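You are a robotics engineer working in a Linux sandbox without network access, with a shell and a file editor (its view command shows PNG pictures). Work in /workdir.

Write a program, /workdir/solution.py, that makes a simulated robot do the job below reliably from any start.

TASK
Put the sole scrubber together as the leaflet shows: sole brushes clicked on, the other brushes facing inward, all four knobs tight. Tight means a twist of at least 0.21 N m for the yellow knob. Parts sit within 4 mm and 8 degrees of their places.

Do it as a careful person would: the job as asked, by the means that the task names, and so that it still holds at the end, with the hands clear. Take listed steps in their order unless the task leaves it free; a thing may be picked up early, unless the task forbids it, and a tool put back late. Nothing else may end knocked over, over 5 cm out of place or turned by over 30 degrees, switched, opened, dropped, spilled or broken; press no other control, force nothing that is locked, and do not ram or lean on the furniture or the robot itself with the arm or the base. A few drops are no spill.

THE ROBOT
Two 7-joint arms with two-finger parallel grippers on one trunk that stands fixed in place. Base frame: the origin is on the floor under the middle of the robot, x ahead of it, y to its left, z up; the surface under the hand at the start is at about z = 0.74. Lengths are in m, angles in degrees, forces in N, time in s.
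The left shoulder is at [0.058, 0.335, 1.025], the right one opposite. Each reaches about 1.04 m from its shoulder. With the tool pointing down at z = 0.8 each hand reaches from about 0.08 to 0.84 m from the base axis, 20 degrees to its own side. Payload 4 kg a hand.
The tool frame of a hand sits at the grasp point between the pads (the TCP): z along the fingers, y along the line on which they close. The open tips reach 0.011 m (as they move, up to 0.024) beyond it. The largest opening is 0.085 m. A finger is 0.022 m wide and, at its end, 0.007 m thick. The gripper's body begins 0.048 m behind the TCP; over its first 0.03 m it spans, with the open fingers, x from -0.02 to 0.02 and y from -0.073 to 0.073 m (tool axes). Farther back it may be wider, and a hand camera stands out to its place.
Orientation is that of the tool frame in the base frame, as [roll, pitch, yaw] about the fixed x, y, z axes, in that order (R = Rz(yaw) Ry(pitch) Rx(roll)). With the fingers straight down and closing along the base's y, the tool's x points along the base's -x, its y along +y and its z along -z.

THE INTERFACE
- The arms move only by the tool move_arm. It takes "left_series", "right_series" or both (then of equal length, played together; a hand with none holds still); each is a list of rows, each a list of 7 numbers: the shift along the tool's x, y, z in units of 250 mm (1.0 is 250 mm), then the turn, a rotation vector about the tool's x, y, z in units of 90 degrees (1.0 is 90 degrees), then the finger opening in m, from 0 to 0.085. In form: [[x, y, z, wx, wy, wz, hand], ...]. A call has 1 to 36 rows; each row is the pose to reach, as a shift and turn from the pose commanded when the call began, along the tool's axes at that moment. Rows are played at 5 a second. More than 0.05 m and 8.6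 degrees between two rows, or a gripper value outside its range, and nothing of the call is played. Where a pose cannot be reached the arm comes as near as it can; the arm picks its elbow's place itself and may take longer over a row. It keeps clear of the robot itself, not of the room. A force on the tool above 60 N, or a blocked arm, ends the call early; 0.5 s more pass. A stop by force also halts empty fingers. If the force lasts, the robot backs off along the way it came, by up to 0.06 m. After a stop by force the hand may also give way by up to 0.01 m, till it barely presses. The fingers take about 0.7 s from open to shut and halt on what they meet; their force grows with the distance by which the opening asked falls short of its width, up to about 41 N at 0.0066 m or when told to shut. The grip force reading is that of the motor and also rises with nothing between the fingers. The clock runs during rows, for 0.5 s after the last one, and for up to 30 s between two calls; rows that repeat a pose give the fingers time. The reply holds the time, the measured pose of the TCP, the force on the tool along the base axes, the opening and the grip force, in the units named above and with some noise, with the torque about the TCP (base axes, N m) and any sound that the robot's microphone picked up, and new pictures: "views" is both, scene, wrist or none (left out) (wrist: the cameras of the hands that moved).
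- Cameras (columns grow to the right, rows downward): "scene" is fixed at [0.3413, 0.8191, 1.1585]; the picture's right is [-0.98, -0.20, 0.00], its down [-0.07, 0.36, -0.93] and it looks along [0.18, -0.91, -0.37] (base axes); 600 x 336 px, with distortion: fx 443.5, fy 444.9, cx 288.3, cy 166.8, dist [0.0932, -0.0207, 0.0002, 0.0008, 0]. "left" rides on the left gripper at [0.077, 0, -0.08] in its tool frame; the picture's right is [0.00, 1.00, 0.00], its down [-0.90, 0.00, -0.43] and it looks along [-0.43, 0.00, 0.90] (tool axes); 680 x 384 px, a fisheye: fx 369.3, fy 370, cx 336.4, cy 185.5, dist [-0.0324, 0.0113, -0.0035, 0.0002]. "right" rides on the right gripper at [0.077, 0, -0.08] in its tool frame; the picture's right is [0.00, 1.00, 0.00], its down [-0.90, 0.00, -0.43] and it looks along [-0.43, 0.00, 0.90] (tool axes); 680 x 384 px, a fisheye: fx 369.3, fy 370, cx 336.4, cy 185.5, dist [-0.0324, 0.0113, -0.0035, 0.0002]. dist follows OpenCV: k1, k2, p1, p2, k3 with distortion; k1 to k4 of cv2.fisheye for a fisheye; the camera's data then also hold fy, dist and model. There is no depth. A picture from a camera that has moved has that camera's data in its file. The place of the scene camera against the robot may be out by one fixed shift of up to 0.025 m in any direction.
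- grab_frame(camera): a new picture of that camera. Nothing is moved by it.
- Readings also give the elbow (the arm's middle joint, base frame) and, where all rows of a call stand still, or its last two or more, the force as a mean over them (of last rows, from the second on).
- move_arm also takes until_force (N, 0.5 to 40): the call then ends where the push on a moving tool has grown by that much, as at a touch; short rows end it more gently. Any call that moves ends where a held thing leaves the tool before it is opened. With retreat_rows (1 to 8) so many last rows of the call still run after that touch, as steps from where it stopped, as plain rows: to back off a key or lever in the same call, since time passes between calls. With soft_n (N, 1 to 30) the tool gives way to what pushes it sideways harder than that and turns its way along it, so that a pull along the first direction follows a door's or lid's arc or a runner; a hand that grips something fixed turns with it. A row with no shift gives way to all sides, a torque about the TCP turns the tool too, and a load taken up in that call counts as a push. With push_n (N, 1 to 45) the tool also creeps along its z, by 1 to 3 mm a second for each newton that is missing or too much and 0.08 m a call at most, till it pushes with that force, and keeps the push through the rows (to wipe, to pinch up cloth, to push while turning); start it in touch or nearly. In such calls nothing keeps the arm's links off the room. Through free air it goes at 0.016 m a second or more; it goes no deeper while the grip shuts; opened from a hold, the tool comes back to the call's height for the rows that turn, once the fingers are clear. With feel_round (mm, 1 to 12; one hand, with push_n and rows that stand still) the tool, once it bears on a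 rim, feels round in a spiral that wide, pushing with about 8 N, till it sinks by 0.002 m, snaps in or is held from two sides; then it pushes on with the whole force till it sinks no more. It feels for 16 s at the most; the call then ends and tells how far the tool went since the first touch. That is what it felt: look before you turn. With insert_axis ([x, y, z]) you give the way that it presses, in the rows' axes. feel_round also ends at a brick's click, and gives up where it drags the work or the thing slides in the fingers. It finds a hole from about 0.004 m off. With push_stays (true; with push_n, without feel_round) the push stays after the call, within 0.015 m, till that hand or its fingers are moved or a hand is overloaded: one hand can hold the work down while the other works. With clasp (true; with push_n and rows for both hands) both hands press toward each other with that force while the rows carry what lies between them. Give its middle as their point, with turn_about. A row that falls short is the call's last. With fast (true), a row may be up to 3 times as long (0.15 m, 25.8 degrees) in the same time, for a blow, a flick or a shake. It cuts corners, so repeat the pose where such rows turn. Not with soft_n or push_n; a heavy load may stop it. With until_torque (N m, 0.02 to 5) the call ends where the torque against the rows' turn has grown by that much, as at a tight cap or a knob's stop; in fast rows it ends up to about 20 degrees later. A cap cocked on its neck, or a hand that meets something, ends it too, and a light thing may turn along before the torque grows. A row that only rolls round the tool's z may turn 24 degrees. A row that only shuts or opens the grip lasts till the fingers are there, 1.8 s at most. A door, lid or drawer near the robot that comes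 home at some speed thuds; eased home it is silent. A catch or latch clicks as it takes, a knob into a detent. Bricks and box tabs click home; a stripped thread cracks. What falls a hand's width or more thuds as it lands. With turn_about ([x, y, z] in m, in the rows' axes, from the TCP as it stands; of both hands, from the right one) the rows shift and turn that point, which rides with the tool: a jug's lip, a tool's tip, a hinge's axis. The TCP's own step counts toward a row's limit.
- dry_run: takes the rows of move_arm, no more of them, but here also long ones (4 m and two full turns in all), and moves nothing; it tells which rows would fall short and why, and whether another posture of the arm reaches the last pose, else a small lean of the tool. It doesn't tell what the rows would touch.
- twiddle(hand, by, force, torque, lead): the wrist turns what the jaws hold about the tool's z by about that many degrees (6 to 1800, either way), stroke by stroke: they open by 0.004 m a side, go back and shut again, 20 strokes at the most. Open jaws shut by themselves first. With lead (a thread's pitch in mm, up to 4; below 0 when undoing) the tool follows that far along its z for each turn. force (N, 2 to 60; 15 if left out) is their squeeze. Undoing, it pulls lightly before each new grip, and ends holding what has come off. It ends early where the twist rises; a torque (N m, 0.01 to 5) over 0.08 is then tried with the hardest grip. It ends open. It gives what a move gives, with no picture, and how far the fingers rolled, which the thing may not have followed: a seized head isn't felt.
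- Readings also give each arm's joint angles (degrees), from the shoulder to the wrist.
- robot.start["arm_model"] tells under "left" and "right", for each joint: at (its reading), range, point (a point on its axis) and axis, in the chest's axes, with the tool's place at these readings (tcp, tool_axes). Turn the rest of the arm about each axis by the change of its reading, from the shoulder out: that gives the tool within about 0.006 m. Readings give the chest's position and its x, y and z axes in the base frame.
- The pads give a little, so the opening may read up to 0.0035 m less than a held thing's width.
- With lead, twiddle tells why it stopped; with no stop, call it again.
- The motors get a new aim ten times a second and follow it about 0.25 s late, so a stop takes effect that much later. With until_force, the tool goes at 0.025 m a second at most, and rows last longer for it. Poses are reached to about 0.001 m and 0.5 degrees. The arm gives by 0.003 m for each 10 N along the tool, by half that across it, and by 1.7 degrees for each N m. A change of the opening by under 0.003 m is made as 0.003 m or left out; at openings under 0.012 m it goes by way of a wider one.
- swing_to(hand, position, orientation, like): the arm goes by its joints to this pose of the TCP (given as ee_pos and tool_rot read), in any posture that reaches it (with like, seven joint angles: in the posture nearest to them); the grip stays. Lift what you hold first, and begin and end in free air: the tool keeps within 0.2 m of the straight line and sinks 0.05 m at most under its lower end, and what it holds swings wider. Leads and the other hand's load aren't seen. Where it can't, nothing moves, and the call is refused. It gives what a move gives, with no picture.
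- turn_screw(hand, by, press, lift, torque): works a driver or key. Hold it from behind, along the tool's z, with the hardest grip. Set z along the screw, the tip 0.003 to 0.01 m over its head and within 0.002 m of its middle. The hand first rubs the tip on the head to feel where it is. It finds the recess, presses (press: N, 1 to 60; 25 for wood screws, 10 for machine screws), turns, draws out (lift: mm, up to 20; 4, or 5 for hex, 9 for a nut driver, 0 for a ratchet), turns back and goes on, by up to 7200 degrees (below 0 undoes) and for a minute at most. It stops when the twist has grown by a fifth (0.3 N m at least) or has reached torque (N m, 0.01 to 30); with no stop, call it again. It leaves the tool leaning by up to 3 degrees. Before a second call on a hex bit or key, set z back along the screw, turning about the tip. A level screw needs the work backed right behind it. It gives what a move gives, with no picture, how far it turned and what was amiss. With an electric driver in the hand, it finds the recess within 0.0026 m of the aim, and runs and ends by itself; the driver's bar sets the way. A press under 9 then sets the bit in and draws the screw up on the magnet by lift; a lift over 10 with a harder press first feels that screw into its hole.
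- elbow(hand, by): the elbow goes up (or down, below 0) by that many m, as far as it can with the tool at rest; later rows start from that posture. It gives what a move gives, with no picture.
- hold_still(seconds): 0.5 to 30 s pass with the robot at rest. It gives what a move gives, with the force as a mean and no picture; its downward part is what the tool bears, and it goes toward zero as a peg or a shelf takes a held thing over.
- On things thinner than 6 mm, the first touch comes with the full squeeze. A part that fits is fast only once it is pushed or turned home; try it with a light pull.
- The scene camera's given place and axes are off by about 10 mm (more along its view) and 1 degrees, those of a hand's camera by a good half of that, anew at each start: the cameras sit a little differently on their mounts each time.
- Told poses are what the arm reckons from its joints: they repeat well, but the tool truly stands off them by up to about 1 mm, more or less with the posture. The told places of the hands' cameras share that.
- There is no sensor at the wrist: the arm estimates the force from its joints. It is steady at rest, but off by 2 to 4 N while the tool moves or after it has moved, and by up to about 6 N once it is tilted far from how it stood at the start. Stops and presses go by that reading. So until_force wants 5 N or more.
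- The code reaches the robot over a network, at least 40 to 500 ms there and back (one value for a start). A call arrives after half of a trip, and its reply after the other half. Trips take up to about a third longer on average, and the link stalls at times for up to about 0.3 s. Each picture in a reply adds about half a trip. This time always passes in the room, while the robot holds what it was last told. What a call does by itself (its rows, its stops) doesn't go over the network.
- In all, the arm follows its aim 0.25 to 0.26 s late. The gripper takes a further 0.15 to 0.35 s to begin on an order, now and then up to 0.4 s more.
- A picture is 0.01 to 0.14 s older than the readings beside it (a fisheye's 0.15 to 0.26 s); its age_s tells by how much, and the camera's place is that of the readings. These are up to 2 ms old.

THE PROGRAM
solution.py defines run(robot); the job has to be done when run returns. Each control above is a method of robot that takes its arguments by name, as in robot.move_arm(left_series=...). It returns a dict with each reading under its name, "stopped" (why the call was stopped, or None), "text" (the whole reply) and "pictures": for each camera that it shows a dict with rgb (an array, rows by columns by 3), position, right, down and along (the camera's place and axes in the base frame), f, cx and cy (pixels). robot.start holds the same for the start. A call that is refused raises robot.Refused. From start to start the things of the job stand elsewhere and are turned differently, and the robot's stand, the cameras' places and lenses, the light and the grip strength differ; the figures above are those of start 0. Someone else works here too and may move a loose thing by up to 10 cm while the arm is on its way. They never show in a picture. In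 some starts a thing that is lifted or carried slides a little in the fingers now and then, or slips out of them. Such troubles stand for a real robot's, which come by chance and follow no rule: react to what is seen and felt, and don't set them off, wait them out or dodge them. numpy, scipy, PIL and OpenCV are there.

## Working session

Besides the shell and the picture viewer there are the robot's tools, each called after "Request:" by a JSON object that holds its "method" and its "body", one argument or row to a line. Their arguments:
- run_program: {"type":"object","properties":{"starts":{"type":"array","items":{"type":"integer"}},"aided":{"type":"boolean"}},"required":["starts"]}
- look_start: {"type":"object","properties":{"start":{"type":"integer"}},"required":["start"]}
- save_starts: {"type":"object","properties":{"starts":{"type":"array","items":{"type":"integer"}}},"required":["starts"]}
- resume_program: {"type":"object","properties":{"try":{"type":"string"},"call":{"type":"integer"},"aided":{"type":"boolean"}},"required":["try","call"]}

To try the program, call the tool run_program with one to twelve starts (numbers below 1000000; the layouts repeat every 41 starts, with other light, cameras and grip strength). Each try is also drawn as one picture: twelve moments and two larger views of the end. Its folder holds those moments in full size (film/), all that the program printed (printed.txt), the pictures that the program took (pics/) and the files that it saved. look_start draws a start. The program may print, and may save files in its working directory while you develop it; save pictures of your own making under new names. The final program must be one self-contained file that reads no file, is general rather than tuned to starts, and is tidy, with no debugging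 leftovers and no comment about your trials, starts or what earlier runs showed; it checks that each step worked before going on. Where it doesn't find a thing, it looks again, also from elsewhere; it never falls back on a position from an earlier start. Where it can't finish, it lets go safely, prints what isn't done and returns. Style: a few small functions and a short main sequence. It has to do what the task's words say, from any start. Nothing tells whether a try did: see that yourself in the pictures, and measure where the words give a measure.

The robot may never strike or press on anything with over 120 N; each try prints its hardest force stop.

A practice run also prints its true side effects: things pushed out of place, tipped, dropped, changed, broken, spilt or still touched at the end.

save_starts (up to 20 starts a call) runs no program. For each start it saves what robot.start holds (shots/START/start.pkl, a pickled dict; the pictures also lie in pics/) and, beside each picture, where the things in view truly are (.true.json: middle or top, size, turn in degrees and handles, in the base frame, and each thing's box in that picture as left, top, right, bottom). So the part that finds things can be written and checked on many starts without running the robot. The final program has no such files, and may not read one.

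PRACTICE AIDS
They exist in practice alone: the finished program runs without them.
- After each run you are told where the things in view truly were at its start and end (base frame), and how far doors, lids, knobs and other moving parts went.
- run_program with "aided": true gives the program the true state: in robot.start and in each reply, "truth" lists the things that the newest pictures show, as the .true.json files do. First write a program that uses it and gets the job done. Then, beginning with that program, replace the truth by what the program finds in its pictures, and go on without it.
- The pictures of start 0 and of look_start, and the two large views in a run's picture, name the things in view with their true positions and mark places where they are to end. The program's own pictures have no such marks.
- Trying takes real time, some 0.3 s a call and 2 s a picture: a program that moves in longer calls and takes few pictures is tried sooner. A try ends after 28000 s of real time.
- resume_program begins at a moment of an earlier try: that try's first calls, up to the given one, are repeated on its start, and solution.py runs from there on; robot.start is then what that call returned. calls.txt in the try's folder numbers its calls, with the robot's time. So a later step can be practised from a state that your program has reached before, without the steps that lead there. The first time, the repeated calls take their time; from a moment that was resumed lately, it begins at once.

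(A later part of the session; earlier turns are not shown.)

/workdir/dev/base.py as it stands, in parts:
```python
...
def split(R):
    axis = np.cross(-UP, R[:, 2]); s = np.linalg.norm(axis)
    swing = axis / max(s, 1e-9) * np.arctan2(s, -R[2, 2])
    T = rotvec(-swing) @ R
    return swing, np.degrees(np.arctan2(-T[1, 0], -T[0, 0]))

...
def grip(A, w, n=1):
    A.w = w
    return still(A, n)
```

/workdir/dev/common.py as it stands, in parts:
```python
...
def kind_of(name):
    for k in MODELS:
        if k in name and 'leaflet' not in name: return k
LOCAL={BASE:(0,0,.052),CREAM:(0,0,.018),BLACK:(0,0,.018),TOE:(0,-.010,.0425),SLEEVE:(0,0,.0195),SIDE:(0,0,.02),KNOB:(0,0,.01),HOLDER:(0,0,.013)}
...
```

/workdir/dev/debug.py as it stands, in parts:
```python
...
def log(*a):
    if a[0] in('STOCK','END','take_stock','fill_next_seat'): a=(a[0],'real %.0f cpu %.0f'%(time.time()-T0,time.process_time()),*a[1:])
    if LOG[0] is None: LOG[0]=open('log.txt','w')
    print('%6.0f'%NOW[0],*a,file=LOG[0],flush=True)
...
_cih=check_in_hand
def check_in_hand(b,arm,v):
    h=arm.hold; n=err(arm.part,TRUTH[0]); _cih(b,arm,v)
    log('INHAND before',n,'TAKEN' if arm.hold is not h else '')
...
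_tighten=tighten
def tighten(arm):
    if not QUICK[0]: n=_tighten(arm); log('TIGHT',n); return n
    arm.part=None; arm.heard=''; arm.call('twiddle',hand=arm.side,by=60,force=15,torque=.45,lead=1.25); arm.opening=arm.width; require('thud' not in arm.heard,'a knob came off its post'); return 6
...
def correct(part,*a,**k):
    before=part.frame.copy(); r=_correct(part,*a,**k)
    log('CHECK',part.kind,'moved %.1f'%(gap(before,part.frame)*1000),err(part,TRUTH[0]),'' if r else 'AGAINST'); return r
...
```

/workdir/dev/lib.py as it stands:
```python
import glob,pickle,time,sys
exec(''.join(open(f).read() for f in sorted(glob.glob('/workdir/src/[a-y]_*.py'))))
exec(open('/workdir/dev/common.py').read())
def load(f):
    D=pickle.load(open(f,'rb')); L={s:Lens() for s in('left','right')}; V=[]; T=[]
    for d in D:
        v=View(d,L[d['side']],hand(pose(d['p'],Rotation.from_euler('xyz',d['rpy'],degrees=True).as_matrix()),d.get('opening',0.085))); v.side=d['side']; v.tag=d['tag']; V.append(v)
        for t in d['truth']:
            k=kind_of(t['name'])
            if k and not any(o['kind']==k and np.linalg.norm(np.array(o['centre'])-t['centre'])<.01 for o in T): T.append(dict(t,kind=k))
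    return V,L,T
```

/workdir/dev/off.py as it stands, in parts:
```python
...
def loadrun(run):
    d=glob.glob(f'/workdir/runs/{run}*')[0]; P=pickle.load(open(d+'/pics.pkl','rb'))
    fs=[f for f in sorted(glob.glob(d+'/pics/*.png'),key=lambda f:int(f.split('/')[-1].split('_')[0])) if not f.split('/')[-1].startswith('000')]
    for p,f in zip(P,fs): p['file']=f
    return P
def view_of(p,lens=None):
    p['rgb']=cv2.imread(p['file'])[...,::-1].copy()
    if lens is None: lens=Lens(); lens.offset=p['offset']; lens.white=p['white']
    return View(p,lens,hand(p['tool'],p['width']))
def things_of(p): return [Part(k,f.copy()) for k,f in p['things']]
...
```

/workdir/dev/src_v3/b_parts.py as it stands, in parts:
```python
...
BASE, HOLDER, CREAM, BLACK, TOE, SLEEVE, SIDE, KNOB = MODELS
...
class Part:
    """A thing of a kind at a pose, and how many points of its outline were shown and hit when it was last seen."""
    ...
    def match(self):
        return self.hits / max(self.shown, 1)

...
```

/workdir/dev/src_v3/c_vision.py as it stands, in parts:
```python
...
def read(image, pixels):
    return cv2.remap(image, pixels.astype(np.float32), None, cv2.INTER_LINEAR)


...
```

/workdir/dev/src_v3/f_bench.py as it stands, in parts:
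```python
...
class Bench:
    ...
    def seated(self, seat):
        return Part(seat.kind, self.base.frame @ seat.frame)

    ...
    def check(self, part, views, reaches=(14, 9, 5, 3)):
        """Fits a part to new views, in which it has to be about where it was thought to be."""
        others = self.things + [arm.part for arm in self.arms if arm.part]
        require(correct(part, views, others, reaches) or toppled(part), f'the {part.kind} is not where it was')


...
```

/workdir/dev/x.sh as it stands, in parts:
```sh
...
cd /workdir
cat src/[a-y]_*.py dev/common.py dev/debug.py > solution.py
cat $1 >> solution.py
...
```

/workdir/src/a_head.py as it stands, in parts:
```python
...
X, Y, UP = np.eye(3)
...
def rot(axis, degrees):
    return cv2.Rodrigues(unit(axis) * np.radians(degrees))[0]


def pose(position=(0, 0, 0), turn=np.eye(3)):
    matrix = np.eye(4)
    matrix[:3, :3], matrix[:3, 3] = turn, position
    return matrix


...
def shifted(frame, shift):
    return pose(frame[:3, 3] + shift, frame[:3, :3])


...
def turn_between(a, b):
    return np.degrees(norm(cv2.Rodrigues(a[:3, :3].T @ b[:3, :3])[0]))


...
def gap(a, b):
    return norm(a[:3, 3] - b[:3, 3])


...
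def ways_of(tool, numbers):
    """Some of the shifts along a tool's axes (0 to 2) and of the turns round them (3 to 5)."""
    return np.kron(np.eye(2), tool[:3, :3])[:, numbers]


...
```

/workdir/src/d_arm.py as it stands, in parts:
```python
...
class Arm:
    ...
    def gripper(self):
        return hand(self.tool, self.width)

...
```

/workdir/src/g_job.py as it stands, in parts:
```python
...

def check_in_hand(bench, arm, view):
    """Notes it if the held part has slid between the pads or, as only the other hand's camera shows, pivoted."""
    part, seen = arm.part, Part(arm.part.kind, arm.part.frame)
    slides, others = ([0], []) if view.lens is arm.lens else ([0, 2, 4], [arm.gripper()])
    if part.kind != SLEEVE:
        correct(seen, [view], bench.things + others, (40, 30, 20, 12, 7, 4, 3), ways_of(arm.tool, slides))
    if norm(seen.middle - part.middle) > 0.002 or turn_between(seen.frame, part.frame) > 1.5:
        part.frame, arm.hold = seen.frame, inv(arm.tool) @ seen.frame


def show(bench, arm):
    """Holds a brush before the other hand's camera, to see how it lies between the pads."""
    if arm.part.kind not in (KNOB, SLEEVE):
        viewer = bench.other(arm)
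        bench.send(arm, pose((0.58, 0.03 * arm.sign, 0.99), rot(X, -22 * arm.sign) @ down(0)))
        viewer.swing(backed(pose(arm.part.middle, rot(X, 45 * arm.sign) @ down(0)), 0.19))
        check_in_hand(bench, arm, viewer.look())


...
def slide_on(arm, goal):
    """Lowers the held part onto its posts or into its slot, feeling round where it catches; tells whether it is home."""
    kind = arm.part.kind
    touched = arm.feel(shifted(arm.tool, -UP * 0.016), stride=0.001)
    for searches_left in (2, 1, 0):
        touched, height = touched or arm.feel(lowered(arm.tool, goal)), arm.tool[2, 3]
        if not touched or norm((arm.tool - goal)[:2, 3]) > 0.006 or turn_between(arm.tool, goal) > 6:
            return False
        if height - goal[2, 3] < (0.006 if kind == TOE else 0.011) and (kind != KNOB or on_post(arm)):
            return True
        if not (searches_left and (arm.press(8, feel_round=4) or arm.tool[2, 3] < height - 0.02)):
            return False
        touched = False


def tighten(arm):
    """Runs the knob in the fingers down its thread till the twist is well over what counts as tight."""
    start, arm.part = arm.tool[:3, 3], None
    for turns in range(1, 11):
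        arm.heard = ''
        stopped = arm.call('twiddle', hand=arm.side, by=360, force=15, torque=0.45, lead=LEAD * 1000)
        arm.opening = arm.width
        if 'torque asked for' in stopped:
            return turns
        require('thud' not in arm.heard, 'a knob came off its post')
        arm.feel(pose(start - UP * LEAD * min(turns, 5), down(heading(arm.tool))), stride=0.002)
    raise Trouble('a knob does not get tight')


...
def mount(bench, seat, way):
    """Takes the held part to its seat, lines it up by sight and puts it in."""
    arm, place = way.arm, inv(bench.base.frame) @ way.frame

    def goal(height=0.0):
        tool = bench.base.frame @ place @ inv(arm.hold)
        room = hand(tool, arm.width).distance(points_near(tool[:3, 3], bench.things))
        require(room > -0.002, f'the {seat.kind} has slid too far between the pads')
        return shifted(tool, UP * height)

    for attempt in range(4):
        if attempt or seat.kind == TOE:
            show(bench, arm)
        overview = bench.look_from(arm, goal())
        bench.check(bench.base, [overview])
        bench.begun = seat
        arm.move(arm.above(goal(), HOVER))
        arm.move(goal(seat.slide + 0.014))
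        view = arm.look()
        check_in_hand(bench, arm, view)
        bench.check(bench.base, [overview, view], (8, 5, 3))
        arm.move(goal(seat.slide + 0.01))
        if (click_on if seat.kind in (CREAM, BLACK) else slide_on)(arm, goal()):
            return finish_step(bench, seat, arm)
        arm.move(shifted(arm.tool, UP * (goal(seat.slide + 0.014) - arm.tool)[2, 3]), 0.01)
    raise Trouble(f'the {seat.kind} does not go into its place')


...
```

View /workdir/dev/b.png

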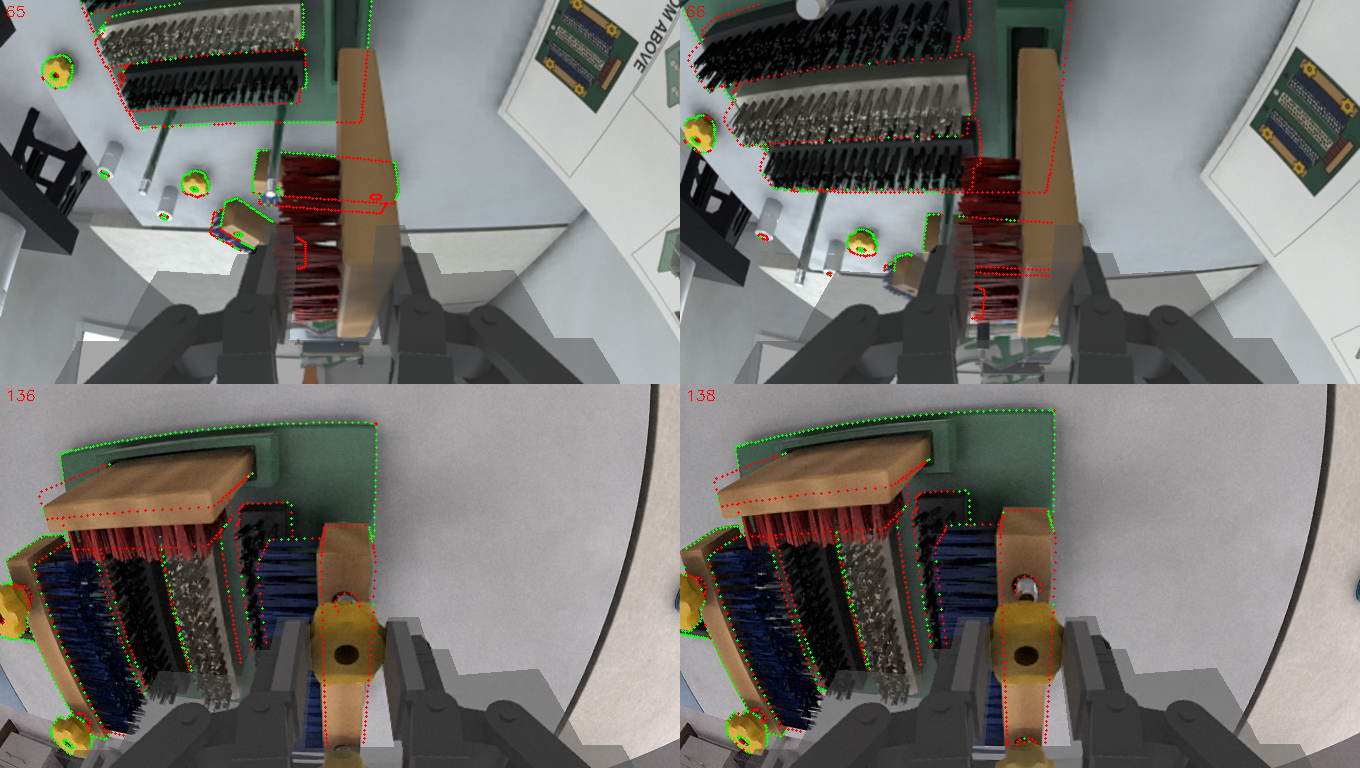

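View /workdir/dev/a.png

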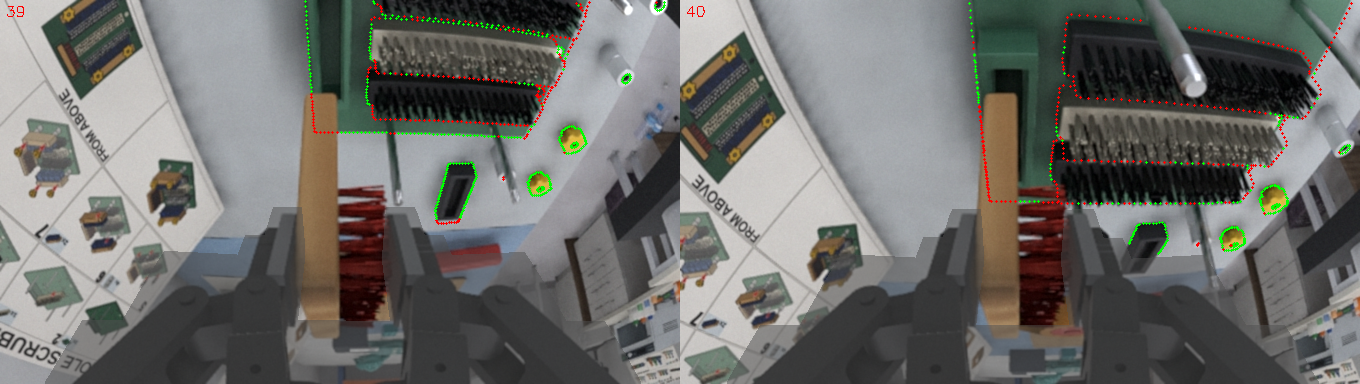

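```bash
cd /workdir; python3 - <<'E'
import glob,re,numpy as np
for f in sorted(glob.glob('runs/0[2-4]*/log.txt')):
    L=open(f).read().split('\n'); seen=set()
    for i,l in enumerate(L):
        m=re.search(r'INHAND before ([-\d.]+),([-\d.]+),([-\d.]+) y([-\d]+) t([-\d]+)',l)
        if m:
            e=np.array(list(map(float,m.groups())))
            if np.linalg.norm(e[:3])>3.5 or abs(e[4])>2 or 'TAKEN' in l:
                k=[x for x in L[:i] if re.match(r' *\d+ pick',x)][-1:]
                if tuple(k) in seen: continue
                seen.add(tuple(k)); mv=[x for x in L[:i] if 'move_' in x or 'swing' in x][-1]
                print(f.split('/')[1],*[' '.join(x.split()[:4]) for x in k],'|',l.split('before')[1].strip()[:26],'TAKEN' if 'TAKEN' in l else '','| after',L[i-1].split('moved')[-1][:30] if 'CHECK' in L[i-1] else '',re.findall(r'\[[^\]]*\]',mv)[1])
E
```

```text
021_start21 63 pick cream sole | 0.1,0.3,-0.5 y0 t0 m0.90/2 TAKEN | after  [-180, 0, 0]
021_start21 120 pick black sole | -0.1,-0.4,0.9 y-0 t0 m0.89 TAKEN | after  [180, 0, 0]
023_start0 162 pick black sole | -2.2,1.0,4.3 y0 t0 m0.93/2  | after  [180, 0, -2]
023_start0 199 pick toe brush | -0.7,-1.1,-0.2 y7 t-3 m1.0 TAKEN | after  [139, -21, -22]
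023_start0 280 pick sleeve | 0.4,3.7,0.1 y0 t0 m1.00/24  | after  [-180, 0, -92]
023_start21 292 pick toe brush | -0.9,-1.0,1.2 y-1 t-3 m0.8  | after  [-180, 0, -91]
024_start1 658 pick side brush | -1.4,0.2,6.3 y0 t0 m0.95/4  | after  [180, -20, -68]
024_start1 741 pick knob | -1.2,0.4,-3.9 y0 t0 m1.00/  | after  [-180, 0, -68]
024_start1 821 pick knob | -1.5,0.5,-4.1 y-0 t0 m0.99  | after  [180, 0, -67]
024_start11 498 pick toe brush | -0.2,1.7,-0.9 y-0 t-3 m0.9  | after  [180, -30, 86]
024_start13 314 pick toe brush | -0.8,-0.4,1.5 y0 t-3 m0.89 TAKEN | after  [-180, 30, -87]
024_start14 203 pick cream sole | 0.2,0.3,2.8 y0 t-3 m0.91/1  | after  [-180, -11, 3]
024_start14 533 pick toe brush | 0.5,-1.1,0.4 y1 t-3 m0.85/ TAKEN | after  [180, 42, -86]
024_start24 146 pick black sole | -2.5,-0.7,3.4 y-0 t-2 m0.9  | after  [-180, -10, -175]
024_start24 282 pick toe brush | -1.8,-2.9,1.5 y0 t-1 m0.81 TAKEN | after  [-180, 30, 95]
024_start24 458 pick sleeve | -1.2,0.1,4.8 y0 t-1 m1.00/  | after  [180, 0, -25]
024_start29 559 pick black sole | 9.8,0.2,0.4 y-0 t0 m0.85/2 TAKEN | after  [-180, 10, 2]
024_start29 657 pick toe brush | 0.1,1.2,3.5 y0 t-4 m0.77/3 TAKEN | after  [179, 42, 92]
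024_start29 894 pick side brush | -0.1,-0.0,0.2 y0 t0 m0.92/ TAKEN | after  [180, 0, 1]
024_start3 265 pick toe brush | -0.7,-0.5,2.2 y0 t-3 m0.88  | after  [180, 30, -90]
024_start3 744 pick knob | -1.7,-0.4,-0.1 y-0 t-1 m1. TAKEN | after  [-180, 0, 0]
024_start5 671 pick toe brush | -0.2,0.3,2.1 y-1 t-7 m0.82  | after  [-180, 30, 89]
024_start9 353 pick toe brush | 1.6,-1.6,-1.3 y-180 t-76 m TAKEN | after  [139, -21, -22]
028_start23 376 pick toe brush | -0.5,1.0,3.2 y-0 t0 m0.76/ TAKEN | after  10.0 -0.3,4.1,1.2 y-0 t9 m0.6 [-180, -20, 87]
028_start23 1114 pick sleeve | -0.6,-1.5,-0.7 y0 t-3 m1.0  | after  [-180, 0, -93]
028_start23 1675 pick sleeve | 0.1,0.6,0.2 y0 t-5 m1.00/1  | after  [-180, 0, -93]
028_start7 183 pick black sole | 0.4,-0.1,0.3 y0 t0 m0.69/9 TAKEN | after  2.9 3.3,-0.1,0.3 y0 t0 m0.89/ [-180, 0, 0]
028_start7 258 pick toe brush | 0.4,-1.5,-1.2 y-2 t1 m0.91 TAKEN | after  1.8 -0.6,-0.7,-1.4 y0 t1 m0.9 [137, -14, -34]
028_start7 509 pick toe brush | -1.1,-0.0,0.3 y-0 t-1 m0.8 TAKEN | after  5.4 -1.0,-0.1,5.4 y-0 t1 m0.7 [180, 10, -90]
028_start7 1187 pick sleeve | 0.5,-0.9,-0.7 y0 t-3 m1.00  | after  [-180, 0, -60]
028_start7 1448 pick sleeve | -0.5,0.4,-1.2 y0 t-15 m1.0  | after  [180, 0, -60]
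028_start7 1704 pick sleeve | -0.2,-0.5,-2.0 y0 t-4 m1.0  | after  [180, 0, -60]
029_start23 219 pick toe brush | -0.5,8.1,-2.9 y-0 t-17 m0.  | after  0.0 -0.5,8.1,-2.9 y-0 t-17 m0 [-130, 0, 0]
029_start7 139 pick toe brush | -0.7,-0.4,-1.3 y-3 t1 m0.9 TAKEN | after  2.1 0.2,0.9,0.3 y-1 t1 m0.89/ [-130, 0, 0]
030_start15 508 pick side brush | 0.3,0.5,0.2 y0 t-0 m0.89/1 TAKEN | after  2.3 -1.6,-0.4,1.3 y0 t-0 m0.9 [130, 0, 0]
030_start15 801 pick side brush | -1.0,-0.1,0.2 y0 t-0 m0.91 TAKEN | after  2.0 -0.6,-1.4,1.7 y0 t-0 m0.9 [130, 0, 0]
030_start23 394 pick toe brush | 0.3,4.9,4.0 y0 t0 m0.64/14 TAKEN | after  6.6 0.9,0.6,-1.1 y0 t0 m0.99/ [-130, 0, 0]
030_start23 577 pick toe brush | 2.7,-2.0,2.8 y-0 t0 m0.74/ TAKEN | after  4.3 0.2,0.3,0.1 y-0 t0 m0.67/ [130, 0, 0]
030_start23 1045 pick side brush | 1.4,-1.1,0.4 y0 t-0 m0.91/ TAKEN | after  2.5 -1.0,-0.9,0.2 y0 t-0 m0.9 [130, 0, 0]
030_start4 181 pick black sole | 1.5,0.5,4.6 y-0 t0 m0.71/9  | after  1.1 0.4,0.5,4.6 y-0 t0 m0.71/ [180, 0, 1]
030_start4 388 pick black sole | 1.4,2.3,3.7 y-4 t-0 m0.48/ TAKEN | after  6.6 5.1,-1.2,-0.5 y0 t-0 m0.8 [-130, 0, 0]
030_start6 256 pick black sole | 2.2,0.8,0.3 y0 t-0 m0.52/6 TAKEN | after  2.4 -0.1,0.3,-0.3 y-1 t-0 m0. [-130, 0, 0]
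031_start15 221 pick toe brush | -1.5,-1.2,-2.0 y-1 t0 m0.8 TAKEN | after  2.8 0.6,-1.9,-0.2 y-0 t0 m0.9 [135, 0, 0]
031_start15 808 pick knob | -3.9,0.2,-0.5 y-1 t-1 m0.9  | after  0.0 -3.9,0.2,-0.5 y-1 t-1 m0. [180, 0, -12]
031_start4 365 pick black sole | 2.0,0.5,-0.6 y-0 t0 m0.63/ TAKEN | after  2.5 -0.5,0.5,-0.6 y-0 t0 m0.8 [-180, 0, 1]
031_start4 437 pick toe brush | -1.4,0.1,2.6 y-0 t-3 m0.68  | after  0.0 -1.4,0.1,2.6 y-0 t-3 m0.4 [180, 42, -89]
031_start4 782 pick side brush | 0.5,-0.4,4.1 y0 t-5 m0.95/  | after  0.0 0.5,-0.4,4.1 y0 t-5 m0.41 [180, 0, -179]
031_start6 353 pick toe brush | 1.9,0.1,3.7 y-0 t0 m0.72/9 TAKEN | after  2.8 0.4,1.0,1.4 y-0 t0 m0.67/ [135, 0, 0]
035_start17 395 pick toe brush | 2.4,-1.6,6.0 y1 t0 m0.84/1 TAKEN | after  8.3 -0.4,1.3,-1.4 y0 t-0 m0.5 [135, 0, 0]
035_start17 680 pick toe brush | 3.1,0.2,2.1 y0 t-1 m0.74/1 TAKEN | after  5.0 0.6,1.7,-1.7 y0 t-1 m0.62 [135, 0, 0]
035_start17 1072 pick toe brush | 2.3,-1.4,4.3 y0 t-0 m0.72/ TAKEN | after  6.3 0.7,0.9,-1.3 y0 t0 m0.62/ [135, 0, 0]
035_start17 1343 pick toe brush | 1.0,0.2,1.8 y0 t-1 m0.90/9 TAKEN | after  4.7 -0.6,2.0,-2.5 y-0 t-1 m0. [135, 0, 0]
035_start17 1573 pick toe brush | -1.0,0.5,0.0 y-0 t-1 m0.64 TAKEN | after  5.6 -1.4,-4.8,1.9 y-0 t-1 m0. [-180, 20, 86]
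035_start18 372 pick toe brush | 1.4,-0.1,-1.9 y0 t0 m1.00/ TAKEN | after  3.0 -1.4,0.2,-1.1 y0 t0 m0.81 [-135, 0, 0]
035_start18 574 pick toe brush | -0.6,-0.7,-0.8 y-0 t-1 m0. TAKEN | after  2.5 2.2,-0.7,-1.0 y-0 t-1 m0. [135, 0, 0]
035_start18 1424 pick sleeve | 0.1,-0.5,0.5 y0 t-180 m1.0  | after  [-180, 0, 92]
035_start19 197 pick toe brush | 1.0,-2.2,4.2 y2 t3 m0.77/1 TAKEN | after  7.4 -0.0,-0.0,-1.2 y0 t-0 m0. [135, 0, 0]
035_start19 1254 pick sleeve | -0.1,-0.4,-0.5 y0 t-180 m1  | after  [-180, -10, 2]
035_start19 1598 pick side brush | 1.3,-1.2,8.4 y0 t0 m0.87/2  | after  0.7 2.0,-1.2,8.4 y0 t0 m0.59/ [-180, 0, 3]
035_start23 542 pick toe brush | 1.6,-0.2,3.5 y-0 t0 m0.84/ TAKEN | after  3.0 0.4,0.8,0.9 y-0 t-0 m0.67 [135, 0, 0]
035_start23 1419 pick side brush | 1.7,-0.0,-3.6 y0 t-180 m0.  | after  0.0 1.7,-0.0,-3.6 y0 t-180 m0 [-180, 0, -3]
035_start23 1498 pick side brush | -0.0,-4.9,1.9 y0 t-10 m0.8  | after  0.0 -0.0,-4.9,1.9 y0 t-10 m0. [135, 0, 0]
035_start23 1818 pick knob | -0.2,0.0,0.7 y-0 t0 m1.00/ TAKEN | after  2.0 1.9,-0.1,0.7 y-0 t0 m0.85 [180, 0, -3]
036_start20 329 pick toe brush | 1.3,0.3,3.1 y0 t0 m0.78/14 TAKEN | after  2.7 1.1,-0.7,0.6 y0 t0 m0.59/ [-135, 0, 0]
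036_start22 214 pick toe brush | 0.3,-1.0,-0.7 y0 t-0 m0.87 TAKEN | after  2.3 0.2,-0.1,-2.8 y0 t-0 m0.9 [135, 0, 0]
036_start25 167 pick black sole | -2.0,-0.1,3.4 y-0 t0 m0.89  | after  0.6 -1.4,-0.1,3.4 y-0 t0 m0.5 [-180, 0, 3]
036_start26 206 pick toe brush | -0.2,-0.5,-0.9 y-1 t0 m0.6 TAKEN | after  2.9 -0.6,0.5,1.6 y-0 t1 m0.95 [-135, 0, 0]
036_start26 465 pick side brush | -1.6,0.7,1.7 y-0 t6 m0.80/  | after  1.5 -1.7,0.2,3.1 y-0 t6 m0.50 [135, 0, 0]
039_start20 188 pick toe brush | 1.8,1.1,-0.8 y-0 t0 m0.70/ TAKEN | after  2.6 0.3,0.5,0.7 y-0 t0 m0.65/ [135, 0, 0]
039_start25 210 pick cream sole | -1.7,0.4,-0.2 y1 t0 m0.98/ TAKEN | after  2.1 0.5,0.1,-0.8 y1 t0 m0.52/ [-135, 0, 0]
039_start25 337 pick black sole | -1.2,-0.3,3.7 y-0 t0 m0.78  | after  0.5 -1.7,-0.4,3.7 y-0 t0 m0.4 [180, 0, 3]
039_start25 415 pick toe brush | -3.3,2.8,4.4 y1 t1 m0.60/1 TAKEN | after  5.6 -0.6,0.9,-0.2 y0 t-0 m1.0 [-135, 0, 0]
041_start42 234 pick toe brush | 1.3,0.7,-2.4 y1 t-0 m1.00/ TAKEN | after  2.2 -0.0,0.1,-0.9 y0 t-0 m0.7 [135, 0, 0]
041_start42 762 pick knob | 0.5,0.0,-4.0 y-0 t0 m1.00/ TAKEN | after  3.2 -0.8,3.0,-4.0 y-0 t0 m0.5 [180, 0, -66]
041_start44 101 pick cream sole | 0.1,-0.4,4.1 y0 t0 m0.89/1  | after  0.0 0.1,-0.4,4.1 y0 t0 m0.28/ [180, 0, 0]
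041_start44 181 pick black sole | -1.0,-0.4,1.1 y0 t-0 m0.85 TAKEN | after  2.4 1.2,-0.5,1.5 y0 t-1 m0.81 [135, 0, 0]
041_start44 279 pick toe brush | -2.3,-1.8,0.6 y1 t-1 m0.75 TAKEN | after  4.3 0.3,-1.6,0.2 y-0 t1 m0.97 [135, 0, 0]
041_start46 1203 pick knob | 1.2,-2.0,8.7 y-0 t-4 m1.00 TAKEN | after  7.3 8.6,-2.1,8.7 y-0 t-4 m0.6 [-180, 0, 0]
041_start51 405 pick toe brush | 2.2,-1.2,-2.1 y0 t-2 m0.97 TAKEN | after  2.1 2.3,-0.4,-0.1 y0 t-2 m0.8 [-135, 0, 0]
041_start51 628 pick toe brush | 1.0,-2.5,4.9 y-0 t-0 m0.71 TAKEN | after  5.4 0.3,-0.3,-0.4 y-1 t0 m0.9 [135, 0, 0]
041_start51 978 pick side brush | 0.5,-0.6,-0.4 y0 t-4 m0.91 TAKEN | after  2.6 1.1,-0.7,-0.1 y0 t1 m0.69 [135, 0, 0]
```

```bash
cd /workdir; cat dev/off.py; cat dev/common.py; cat dev/pic.py
```

```text
# pic.py RUN idx... : overlays of the believed things on the program's pictures -> dev/a.png
exec(open('/workdir/dev/lib.py').read())
def loadrun(run):
    d=glob.glob(f'/workdir/runs/{run}*')[0]; P=pickle.load(open(d+'/pics.pkl','rb'))
    fs=[f for f in sorted(glob.glob(d+'/pics/*.png'),key=lambda f:int(f.split('/')[-1].split('_')[0])) if not f.split('/')[-1].startswith('000')]
    for p,f in zip(P,fs): p['file']=f
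    return P
def view_of(p,lens=None):
    p['rgb']=cv2.imread(p['file'])[...,::-1].copy()
    if lens is None: lens=Lens(); lens.offset=p['offset']; lens.white=p['white']
    return View(p,lens,hand(p['tool'],p['width']))
def things_of(p): return [Part(k,f.copy()) for k,f in p['things']]
def truths_of(p): return [true_part(dict(t,kind=kind_of(t['name']))) for t in p['truth'] or [] if kind_of(t['name'])]
COUNT={SIDE:2,TOE:1,KNOB:4,BLACK:2,CREAM:1,SLEEVE:4}
def scene(a):
    if a.startswith('data'):
        V,L,T=load(a); V=[v for v in V if v.tag=='survey']
        rough=next(sightings(BASE,RESTS[BASE][0],V,WHOLE_BENCH))
        for side in L: b=calibrate(L[side],[v for v in V if v.side==side],rough)
        return V,T,[b]
    run,i,j=a.split(':'); P=loadrun(run); last=P[-1]; off={p['side']:p for p in P}; P=P[int(i):int(j) if j else None]
    for p in P: p['offset']=off[p['side']]['offset']
    V=[view_of(p) for p in P]; T=[]
    for p in P[::-1]:
        for t in p['truth'] or []:
            k=kind_of(t['name'])
            if k and t['centre'][2]>.7 and not any(o['kind']==k and norm(np.array(o['centre'])-t['centre'])<.012 for o in T): T.append(dict(t,kind=k))
    known=[p for p in things_of(P[-1] if P[-1]['things'] else last) if p.kind in (BASE,HOLDER) or (p.frame[2,3]>.751 and tilt(p.frame)<3)]
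    return V,T,known
np.set_printoptions(precision=4,suppress=True,linewidth=200)
def kind_of(name):
    for k in MODELS:
        if k in name and 'leaflet' not in name: return k
LOCAL={BASE:(0,0,.052),CREAM:(0,0,.018),BLACK:(0,0,.018),TOE:(0,-.010,.0425),SLEEVE:(0,0,.0195),SIDE:(0,0,.02),KNOB:(0,0,.01),HOLDER:(0,0,.013)}
def true_part(t):
    R=rot(UP,t['yaw']+30*(t['kind']==KNOB))@rot(X,t['tilt'] if t['kind']==TOE else 0)
    return Part(t['kind'],pose(np.array(t['centre'])-R@LOCAL[t['kind']],R))
def error(p,T):
    c=carry(p.frame,LOCAL[p.kind]); S=[t for t in T if kind_of(t['name'])==p.kind]
    if not S: return np.full(3,np.nan),np.nan,np.nan
    t=min(S,key=lambda t:np.linalg.norm(t['centre']-c)); per=PERIOD.get(p.kind,360)
    dy=(heading(p.frame)-t['yaw']-30*(p.kind==KNOB)+per/2)%per-per/2
    return (c-t['centre'])*1000, (0 if p.kind==SLEEVE else dy), tilt(p.frame)-t['tilt']
def err(p,T):
    e,y,t=error(p,T); return '%.1f,%.1f,%.1f y%.0f t%.0f m%.2f/%d'%(*e,y,t,p.match,p.shown)
def overlay(v,parts,z=3,reach=4):
    im=cv2.resize(v.picture['rgb'][...,::-1],None,fx=z,fy=z,interpolation=cv2.INTER_CUBIC)
    m=cv2.resize(v.free,None,fx=z,fy=z)<.5; im[m]=im[m]//2+40
    for p in parts:
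        P,N,M=edge_misses(v,p,parts,reach); U=v.pixels(P)
        for u,n,m in zip(U,N,M):
            cv2.circle(im,tuple(np.round((u+.5)*z-.5).astype(int)),1,(0,255,0) if abs(m)<2 else (0,0,255),-1)
    return im
# pic.py RUN idx... : overlays of the believed things on the program's pictures -> dev/a.png
exec(open('/workdir/dev/lib.py').read())
def loadrun(run):
    d=glob.glob(f'/workdir/runs/{run}*')[0]; P=pickle.load(open(d+'/pics.pkl','rb'))
    fs=[f for f in sorted(glob.glob(d+'/pics/*.png'),key=lambda f:int(f.split('/')[-1].split('_')[0])) if not f.split('/')[-1].startswith('000')]
    for p,f in zip(P,fs): p['file']=f
    return P
def view_of(p,lens=None):
    p['rgb']=cv2.imread(p['file'])[...,::-1].copy()
    if lens is None: lens=Lens(); lens.offset=p['offset']; lens.white=p['white']
    return View(p,lens,hand(p['tool'],p['width']))
def things_of(p): return [Part(k,f.copy()) for k,f in p['things']]
def truths_of(p): return [true_part(dict(t,kind=kind_of(t['name']))) for t in p['truth'] or [] if kind_of(t['name'])]
if __name__=='__main__' and sys.argv[0].endswith('pic.py'):
    P=loadrun(sys.argv[1]); ims=[]; raw='-r' in sys.argv; idx=[int(a) for a in sys.argv[2:] if a[0]!='-']
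    for i in idx:
        v=view_of(P[i]); z=2 if len(idx)==1 else 1
        im=overlay(v,[] if raw else things_of(P[i]),z).copy(); cv2.putText(im,str(i),(5,16),0,0.5,(0,0,255),1); ims.append(im)
    c=1 if len(ims)==1 else 2
    while len(ims)%c: ims.append(ims[0]*0)
    cv2.imwrite('/workdir/dev/a.png',np.vstack([np.hstack(ims[i:i+c]) for i in range(0,len(ims),c)]))
```

```bash
cd /workdir; cat > dev/t14.py <<'E'
exec(open('/workdir/dev/off.py').read())
import re,collections
C=[]
for run in sorted(glob.glob('runs/03[69]*')+glob.glob('runs/04[01]*')):
    L=open(run+'/log.txt').read().split('\n'); P=None
    for i,l in enumerate(L):
        m=re.search(r'INHAND before ([-\d.]+),([-\d.]+),([-\d.]+) y([-\d]+) t([-\d]+)',l)
        if not m or 'CHECK' not in L[i-1] or 'look' not in L[i-2] or 'swing' in L[i-3]: continue
        kind=kind_of(L[i-1]); P=P or loadrun(run.split('/')[1]); p=P[int(L[i-2].split('pic')[1])]; e=np.array(list(map(float,m.groups())))
        T=[t for t in p['truth'] if kind_of(t['name'])==kind]
        if not T or kind==SLEEVE: continue
        t=min(T,key=lambda t:norm(t['centre']-p['tool'][:3,3])); R=rot(UP,t['yaw']+30*(kind==KNOB)+e[3])
        if t['tilt']>20: continue
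        C.append((run.split('/')[1],int(L[i-2].split('pic')[1]),kind,pose(np.array(t['centre'])+e[:3]/1000-R@LOCAL[kind],R),e,view_of(p),things_of(p),p['tool']))
print(len(C))
R=(40,30,20,12,7,4,3)
def trial(kind,f,v,th,tool,n):
    s=Part(kind,f); correct(s,[v],th,R,ways_of(tool,n)); return s
out=[]
for run,i,kind,f,e,v,th,tool in C:
    for name,d in(('none',0*X),('z8',UP*.008),('x+',tool[:3,0]*.006),('x-',-tool[:3,0]*.006)):
        if name!='none' and norm(e[:3])>3: continue
        g=shifted(f,d); res={}
        for n in([0],[2],[0,2]):
            s=trial(kind,g,v,th,tool,n); res[tuple(n)]=((s.frame-f)[:3,3]*1000+e[:3],s.match,gap(s.frame,g)*1000)
        out.append((run,i,kind,name,e[:3]+d*1000,res))
pickle.dump(out,open('/tmp/t14.pkl','wb'))
E
time OMP_NUM_THREADS=1 python3 dev/t14.py; cat > /tmp/u.py <<'E'
import pickle,numpy as np,collections
from numpy.linalg import norm
O=pickle.load(open('/tmp/t14.pkl','rb'))
def keep(r,e0,th=2): return r[0] if r[2]>th else e0
M={'none':lambda e,r:e,'x':lambda e,r:keep(r[(0,)],e),'xz':lambda e,r:keep(r[0,2],e),'xz3':lambda e,r:keep(r[0,2],e,3),
 'best':lambda e,r:keep(r[(0,)] if r[(0,)][1]>r[(2,)][1] else r[(2,)],e),'best.1':lambda e,r:keep(r[(0,)] if r[(0,)][1]>r[(2,)][1]+.1 else r[(2,)],e),
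 'xz.15':lambda e,r:keep(r[0,2] if r[0,2][1]>r[(2,)][1]+.15 else r[(2,)],e)}
for kind in('sole','toe','side','knob'):
  for name in('none','z8','x'):
    S=[o for o in O if kind in o[2] and o[3].startswith(name)]
    print(kind,name,len(S),*['%s %.1f/%.1f/%d|'%(k,np.sqrt(np.mean(E**2)),E.max(),(E>3.5).sum()) for k,f in M.items() for E in[np.array([norm(f(o[4],o[5])[:2]) for o in S])]])
E
python3 /tmp/u.py
```

```text
125
sole none 34 none 1.2/2.5/0| x 1.2/2.5/0| xz 1.3/2.3/0| xz3 1.3/2.3/0| best 1.2/2.5/0| best.1 1.2/2.5/0| xz.15 1.2/2.5/0|
sole z8 31 none 1.2/2.5/0| x 1.2/2.5/0| xz 1.3/2.4/0| xz3 1.3/2.4/0| best 1.2/2.5/0| best.1 1.2/2.5/0| xz.15 1.3/2.3/0|
sole x 62 none 6.1/8.3/62| x 3.5/8.3/20| xz 5.2/8.3/43| xz3 5.2/8.3/43| best 3.5/8.3/20| best.1 3.5/8.3/21| xz.15 5.5/8.3/50|
toe none 14 none 1.4/2.3/0| x 1.4/2.3/0| xz 1.5/2.3/0| xz3 1.4/2.3/0| best 1.4/2.3/0| best.1 1.4/2.3/0| xz.15 1.4/2.3/0|
toe z8 10 none 1.4/2.3/0| x 3.4/5.6/4| xz 1.7/2.9/0| xz3 1.7/2.9/0| best 3.6/5.6/4| best.1 3.8/6.0/4| xz.15 3.2/6.0/3|
toe x 20 none 5.4/7.2/20| x 3.3/7.2/5| xz 3.7/7.2/7| xz3 3.7/7.2/7| best 3.3/7.2/5| best.1 4.9/9.0/9| xz.15 5.2/9.0/11|
side none 23 none 1.2/2.0/0| x 1.2/2.0/0| xz 1.1/2.6/0| xz3 1.2/2.0/0| best 1.2/2.0/0| best.1 1.2/2.0/0| xz.15 1.1/2.0/0|
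side z8 23 none 1.2/2.0/0| x 1.2/2.0/0| xz 1.3/2.6/0| xz3 1.3/2.6/0| best 1.2/2.8/0| best.1 1.3/2.8/0| xz.15 1.3/2.8/0|
side x 46 none 6.1/8.0/46| x 3.1/7.4/10| xz 2.1/7.4/3| xz3 2.1/7.4/3| best 3.1/7.4/10| best.1 3.5/7.4/13| xz.15 2.7/7.4/8|
knob none 54 none 2.1/7.1/3| x 2.5/9.2/4| xz 1.7/4.5/2| xz3 1.6/4.5/1| best 2.1/7.1/3| best.1 2.1/7.1/3| xz.15 2.1/7.1/3|
knob z8 49 none 1.3/2.9/0| x 5.9/8.5/46| xz 1.5/3.5/1| xz3 1.5/3.5/1| best 1.9/6.1/3| best.1 1.3/2.9/0| xz.15 1.3/2.9/0|
knob x 98 none 6.1/8.9/97| x 1.5/3.2/0| xz 1.5/3.5/2| xz3 1.5/3.5/2| best 1.6/4.7/3| best.1 2.2/6.3/10| xz.15 2.3/6.3/15|
real	0m49.548s
user	0m47.015s
sys	0m2.414s
```

```bash
cd /workdir; cat >> /tmp/u.py <<'E'
print()
for kind in('sole','toe','side','knob'):
  for name in('none','z8'):
    S=[o for o in O if kind in o[2] and o[3].startswith(name)]
    print(kind,name,np.array([keep(o[5][0,2],o[4],2.5)[2] for o in S]).round().astype(int).tolist())
E
python3 /tmp/u.py | tail -8
```

```text
sole none [-17, 0, -5, -6, 0, -8, 3, -8, 0, 0, 0, 0, 0, -9, 0, -1, -7, 0, -5, 0, 4, 0, 0, 0, -7, -8, -19, 0, 0, 0, 0, 0, 0, 0]
sole z8 [8, 8, 2, -6, 4, -7, -7, 2, 8, 8, 8, 8, -9, 8, 1, 8, 8, 7, 8, -1, 8, 8, -6, -20, 8, 8, 8, 8, 8, 8, 8]
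toe none [4, 6, 0, 2, 0, -1, 13, 0, -2, 1, 0, 1, -1, -1]
toe z8 [8, 2, 7, 8, -2, 9, 8, 3, 0, 0]
side none [0, 0, -4, 0, 0, 0, 4, 0, 0, -1, 1, -4, -9, -3, 3, 1, 0, -1, 0, 0, 0, 0, -1]
side z8 [1, 2, -4, 1, 1, 1, 4, 1, 1, 0, 9, -1, 8, -3, 3, 3, 0, 0, -1, 1, -2, 1, 1]
knob none [0, 3, 0, 0, 0, 0, 2, 0, 0, 2, 0, 0, 0, 2, 2, 0, 4, 2, 3, 0, 0, 3, 3, 0, 0, 3, 3, 0, 0, 0, 0, 0, 1, 0, 1, 0, 0, 3, 0, 1, 3, 0, 0, 0, 2, 3, 3, 2, 2, 0, 0, 0, 3, 0]
knob z8 [1, 3, 0, 2, 0, 2, 2, 1, -1, 2, 1, 0, -1, 2, 2, -1, 4, 2, 3, 1, -1, 3, 3, 1, 1, 3, 3, -1, -1, -1, 1, -1, 1, 0, 1, 2, 1, 1, 1, 3, 2, 1, 0, 2, 1, -1, 0, 3, 1]
```

```bash
cd /workdir; python3 - <<'E'
def sub(f,a,b):
    s=open(f).read(); assert s.count(a)==1,(f,a,s.count(a)); open(f,'w').write(s.replace(a,b))
f='src/g_job.py'
s=open(f).read(); i=s.index('def check_in_hand'); j=s.index('def show(')
s=s[:i]+'''def check_in_hand(bench, arm, view):
    """Notes it if the held part has slid aside or, as only the other hand's camera shows well, sunk or pivoted."""
    part, seen, reaches = arm.part, Part(arm.part.kind, arm.part.frame), (40, 30, 20, 12, 7, 4, 3)
    if view.lens is not arm.lens:
        correct(seen, [view], bench.things + [arm.gripper()], reaches, ways_of(arm.tool, [0, 2, 4]))
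    elif part.kind != SLEEVE:
        correct(seen, [view], bench.things, reaches, ways_of(arm.tool, [0, 2]))
        seen.frame[2, 3] = part.frame[2, 3]
    if norm(seen.middle - part.middle) > 0.0025 or turn_between(seen.frame, part.frame) > 1.5:
        part.frame, arm.hold = seen.frame, inv(arm.tool) @ seen.frame


'''+s[j:]
open(f,'w').write(s)
sub(f,"[:2, 3]) > 0.006 or turn_between","[:2, 3]) > 0.009 or turn_between")
sub(f,"        bench.check(bench.base, [overview, view], (8, 5, 3))\n","        correct(bench.base, [overview, view], bench.things + [arm.part], (8, 5, 3))\n")
sub(f,'''def tighten(arm):''','''def tighten(arm, height):''')
sub(f,"    start, arm.part = arm.tool[:3, 3], None\n","    start, arm.part = np.r_[arm.tool[:2, 3], height], None\n")
sub(f,"        tighten(arm)\n","        tighten(arm, (bench.seated(seat).frame @ arm.grip.frame)[2, 3])\n")
sub('dev/debug.py',"def tighten(arm):\n    if not QUICK[0]: n=_tighten(arm)","def tighten(arm,h):\n    if not QUICK[0]: n=_tighten(arm,h)")
E
python3 - <<'E'
import glob,re,numpy as np,collections
for pat in('036','039 040 041'):
    D=collections.defaultdict(list)
    for f in sum([glob.glob('runs/%s*/log.txt'%p) for p in pat.split()],[]):
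        k=None;n=0
        for l in open(f):
            m=re.match(r' *\d+ mount (\w+)',l)
            if m: k=m.group(1); n=0
            if re.match(r' *\d+ (pick|drag_base|take_stock)',l): k=None
            m=re.search(r'CHECK base moved [\d.]+ ([-\d.]+),([-\d.]+),\S+ y(\S+) t0 m([\d.]+)/(\d+)',l)
            if m and k: D[k,n%2].append(list(map(float,m.groups()))); n+=1
    for k,v in sorted(D.items()):
        v=np.array(v); e=np.hypot(v[:,0],v[:,1]); print(pat,k,len(v),'rms %.1f max %.1f'%(np.sqrt((e**2).mean()),e.max()),'match',np.sort(v[:,3])[:4],'shown',np.sort(v[:,4])[:3])
E
```

```text
036 ('black', 0) 10 rms 1.4 max 1.9 match [0.88 0.89 0.9  0.91] shown [132. 139. 139.]
036 ('black', 1) 10 rms 1.4 max 1.9 match [0.87 0.91 0.91 0.92] shown [66. 84. 85.]
036 ('cream', 0) 6 rms 0.9 max 1.3 match [0.9  0.91 0.91 0.92] shown [133. 140. 144.]
036 ('cream', 1) 6 rms 0.9 max 1.5 match [0.9  0.92 0.92 0.93] shown [70. 74. 74.]
036 ('knob', 0) 19 rms 1.2 max 2.0 match [0.62 0.71 0.76 0.84] shown [73. 89. 90.]
036 ('knob', 1) 19 rms 1.2 max 2.0 match [0.68 0.82 0.82 0.87] shown [42. 47. 49.]
036 ('side', 0) 10 rms 1.3 max 3.3 match [0.61 0.82 0.86 0.89] shown [18. 45. 51.]
036 ('side', 1) 10 rms 0.9 max 1.3 match [0.64 0.79 0.81 0.81] shown [24. 24. 33.]
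036 ('sleeve', 0) 20 rms 1.2 max 2.1 match [0.79 0.87 0.88 0.88] shown [105. 105. 108.]
036 ('sleeve', 1) 20 rms 1.2 max 1.9 match [0.88 0.88 0.88 0.88] shown [94. 94. 95.]
036 ('toe', 0) 6 rms 1.0 max 1.4 match [0.85 0.88 0.88 0.9 ] shown [ 65.  95. 121.]
036 ('toe', 1) 6 rms 0.8 max 1.4 match [0.71 0.75 0.79 0.85] shown [21. 36. 70.]
039 040 041 ('black', 0) 12 rms 1.0 max 1.7 match [0.88 0.89 0.9  0.9 ] shown [113. 116. 118.]
039 040 041 ('black', 1) 12 rms 1.1 max 1.9 match [0.79 0.9  0.91 0.91] shown [67. 72. 75.]
039 040 041 ('cream', 0) 6 rms 0.9 max 1.4 match [0.88 0.88 0.89 0.91] shown [111. 120. 121.]
039 040 041 ('cream', 1) 6 rms 0.9 max 1.5 match [0.93 0.93 0.93 0.93] shown [71. 74. 79.]
039 040 041 ('knob', 0) 35 rms 1.3 max 2.5 match [0.58 0.58 0.71 0.76] shown [43. 51. 51.]
039 040 041 ('knob', 1) 35 rms 1.3 max 2.3 match [0.6  0.78 0.81 0.81] shown [44. 50. 50.]
039 040 041 ('side', 0) 13 rms 1.9 max 3.0 match [0.68 0.74 0.77 0.77] shown [19. 23. 29.]
039 040 041 ('side', 1) 13 rms 1.8 max 3.0 match [0.65 0.68 0.74 0.79] shown [16. 19. 23.]
039 040 041 ('sleeve', 0) 24 rms 1.1 max 2.0 match [0.89 0.89 0.9  0.9 ] shown [93. 94. 94.]
039 040 041 ('sleeve', 1) 24 rms 1.0 max 2.0 match [0.83 0.88 0.88 0.88] shown [93. 93. 93.]
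039 040 041 ('toe', 0) 8 rms 2.1 max 3.3 match [0.81 0.83 0.86 0.87] shown [82. 86. 90.]
039 040 041 ('toe', 1) 8 rms 2.1 max 3.3 match [0.31 0.38 0.56 0.71] shown [38. 47. 56.]
```

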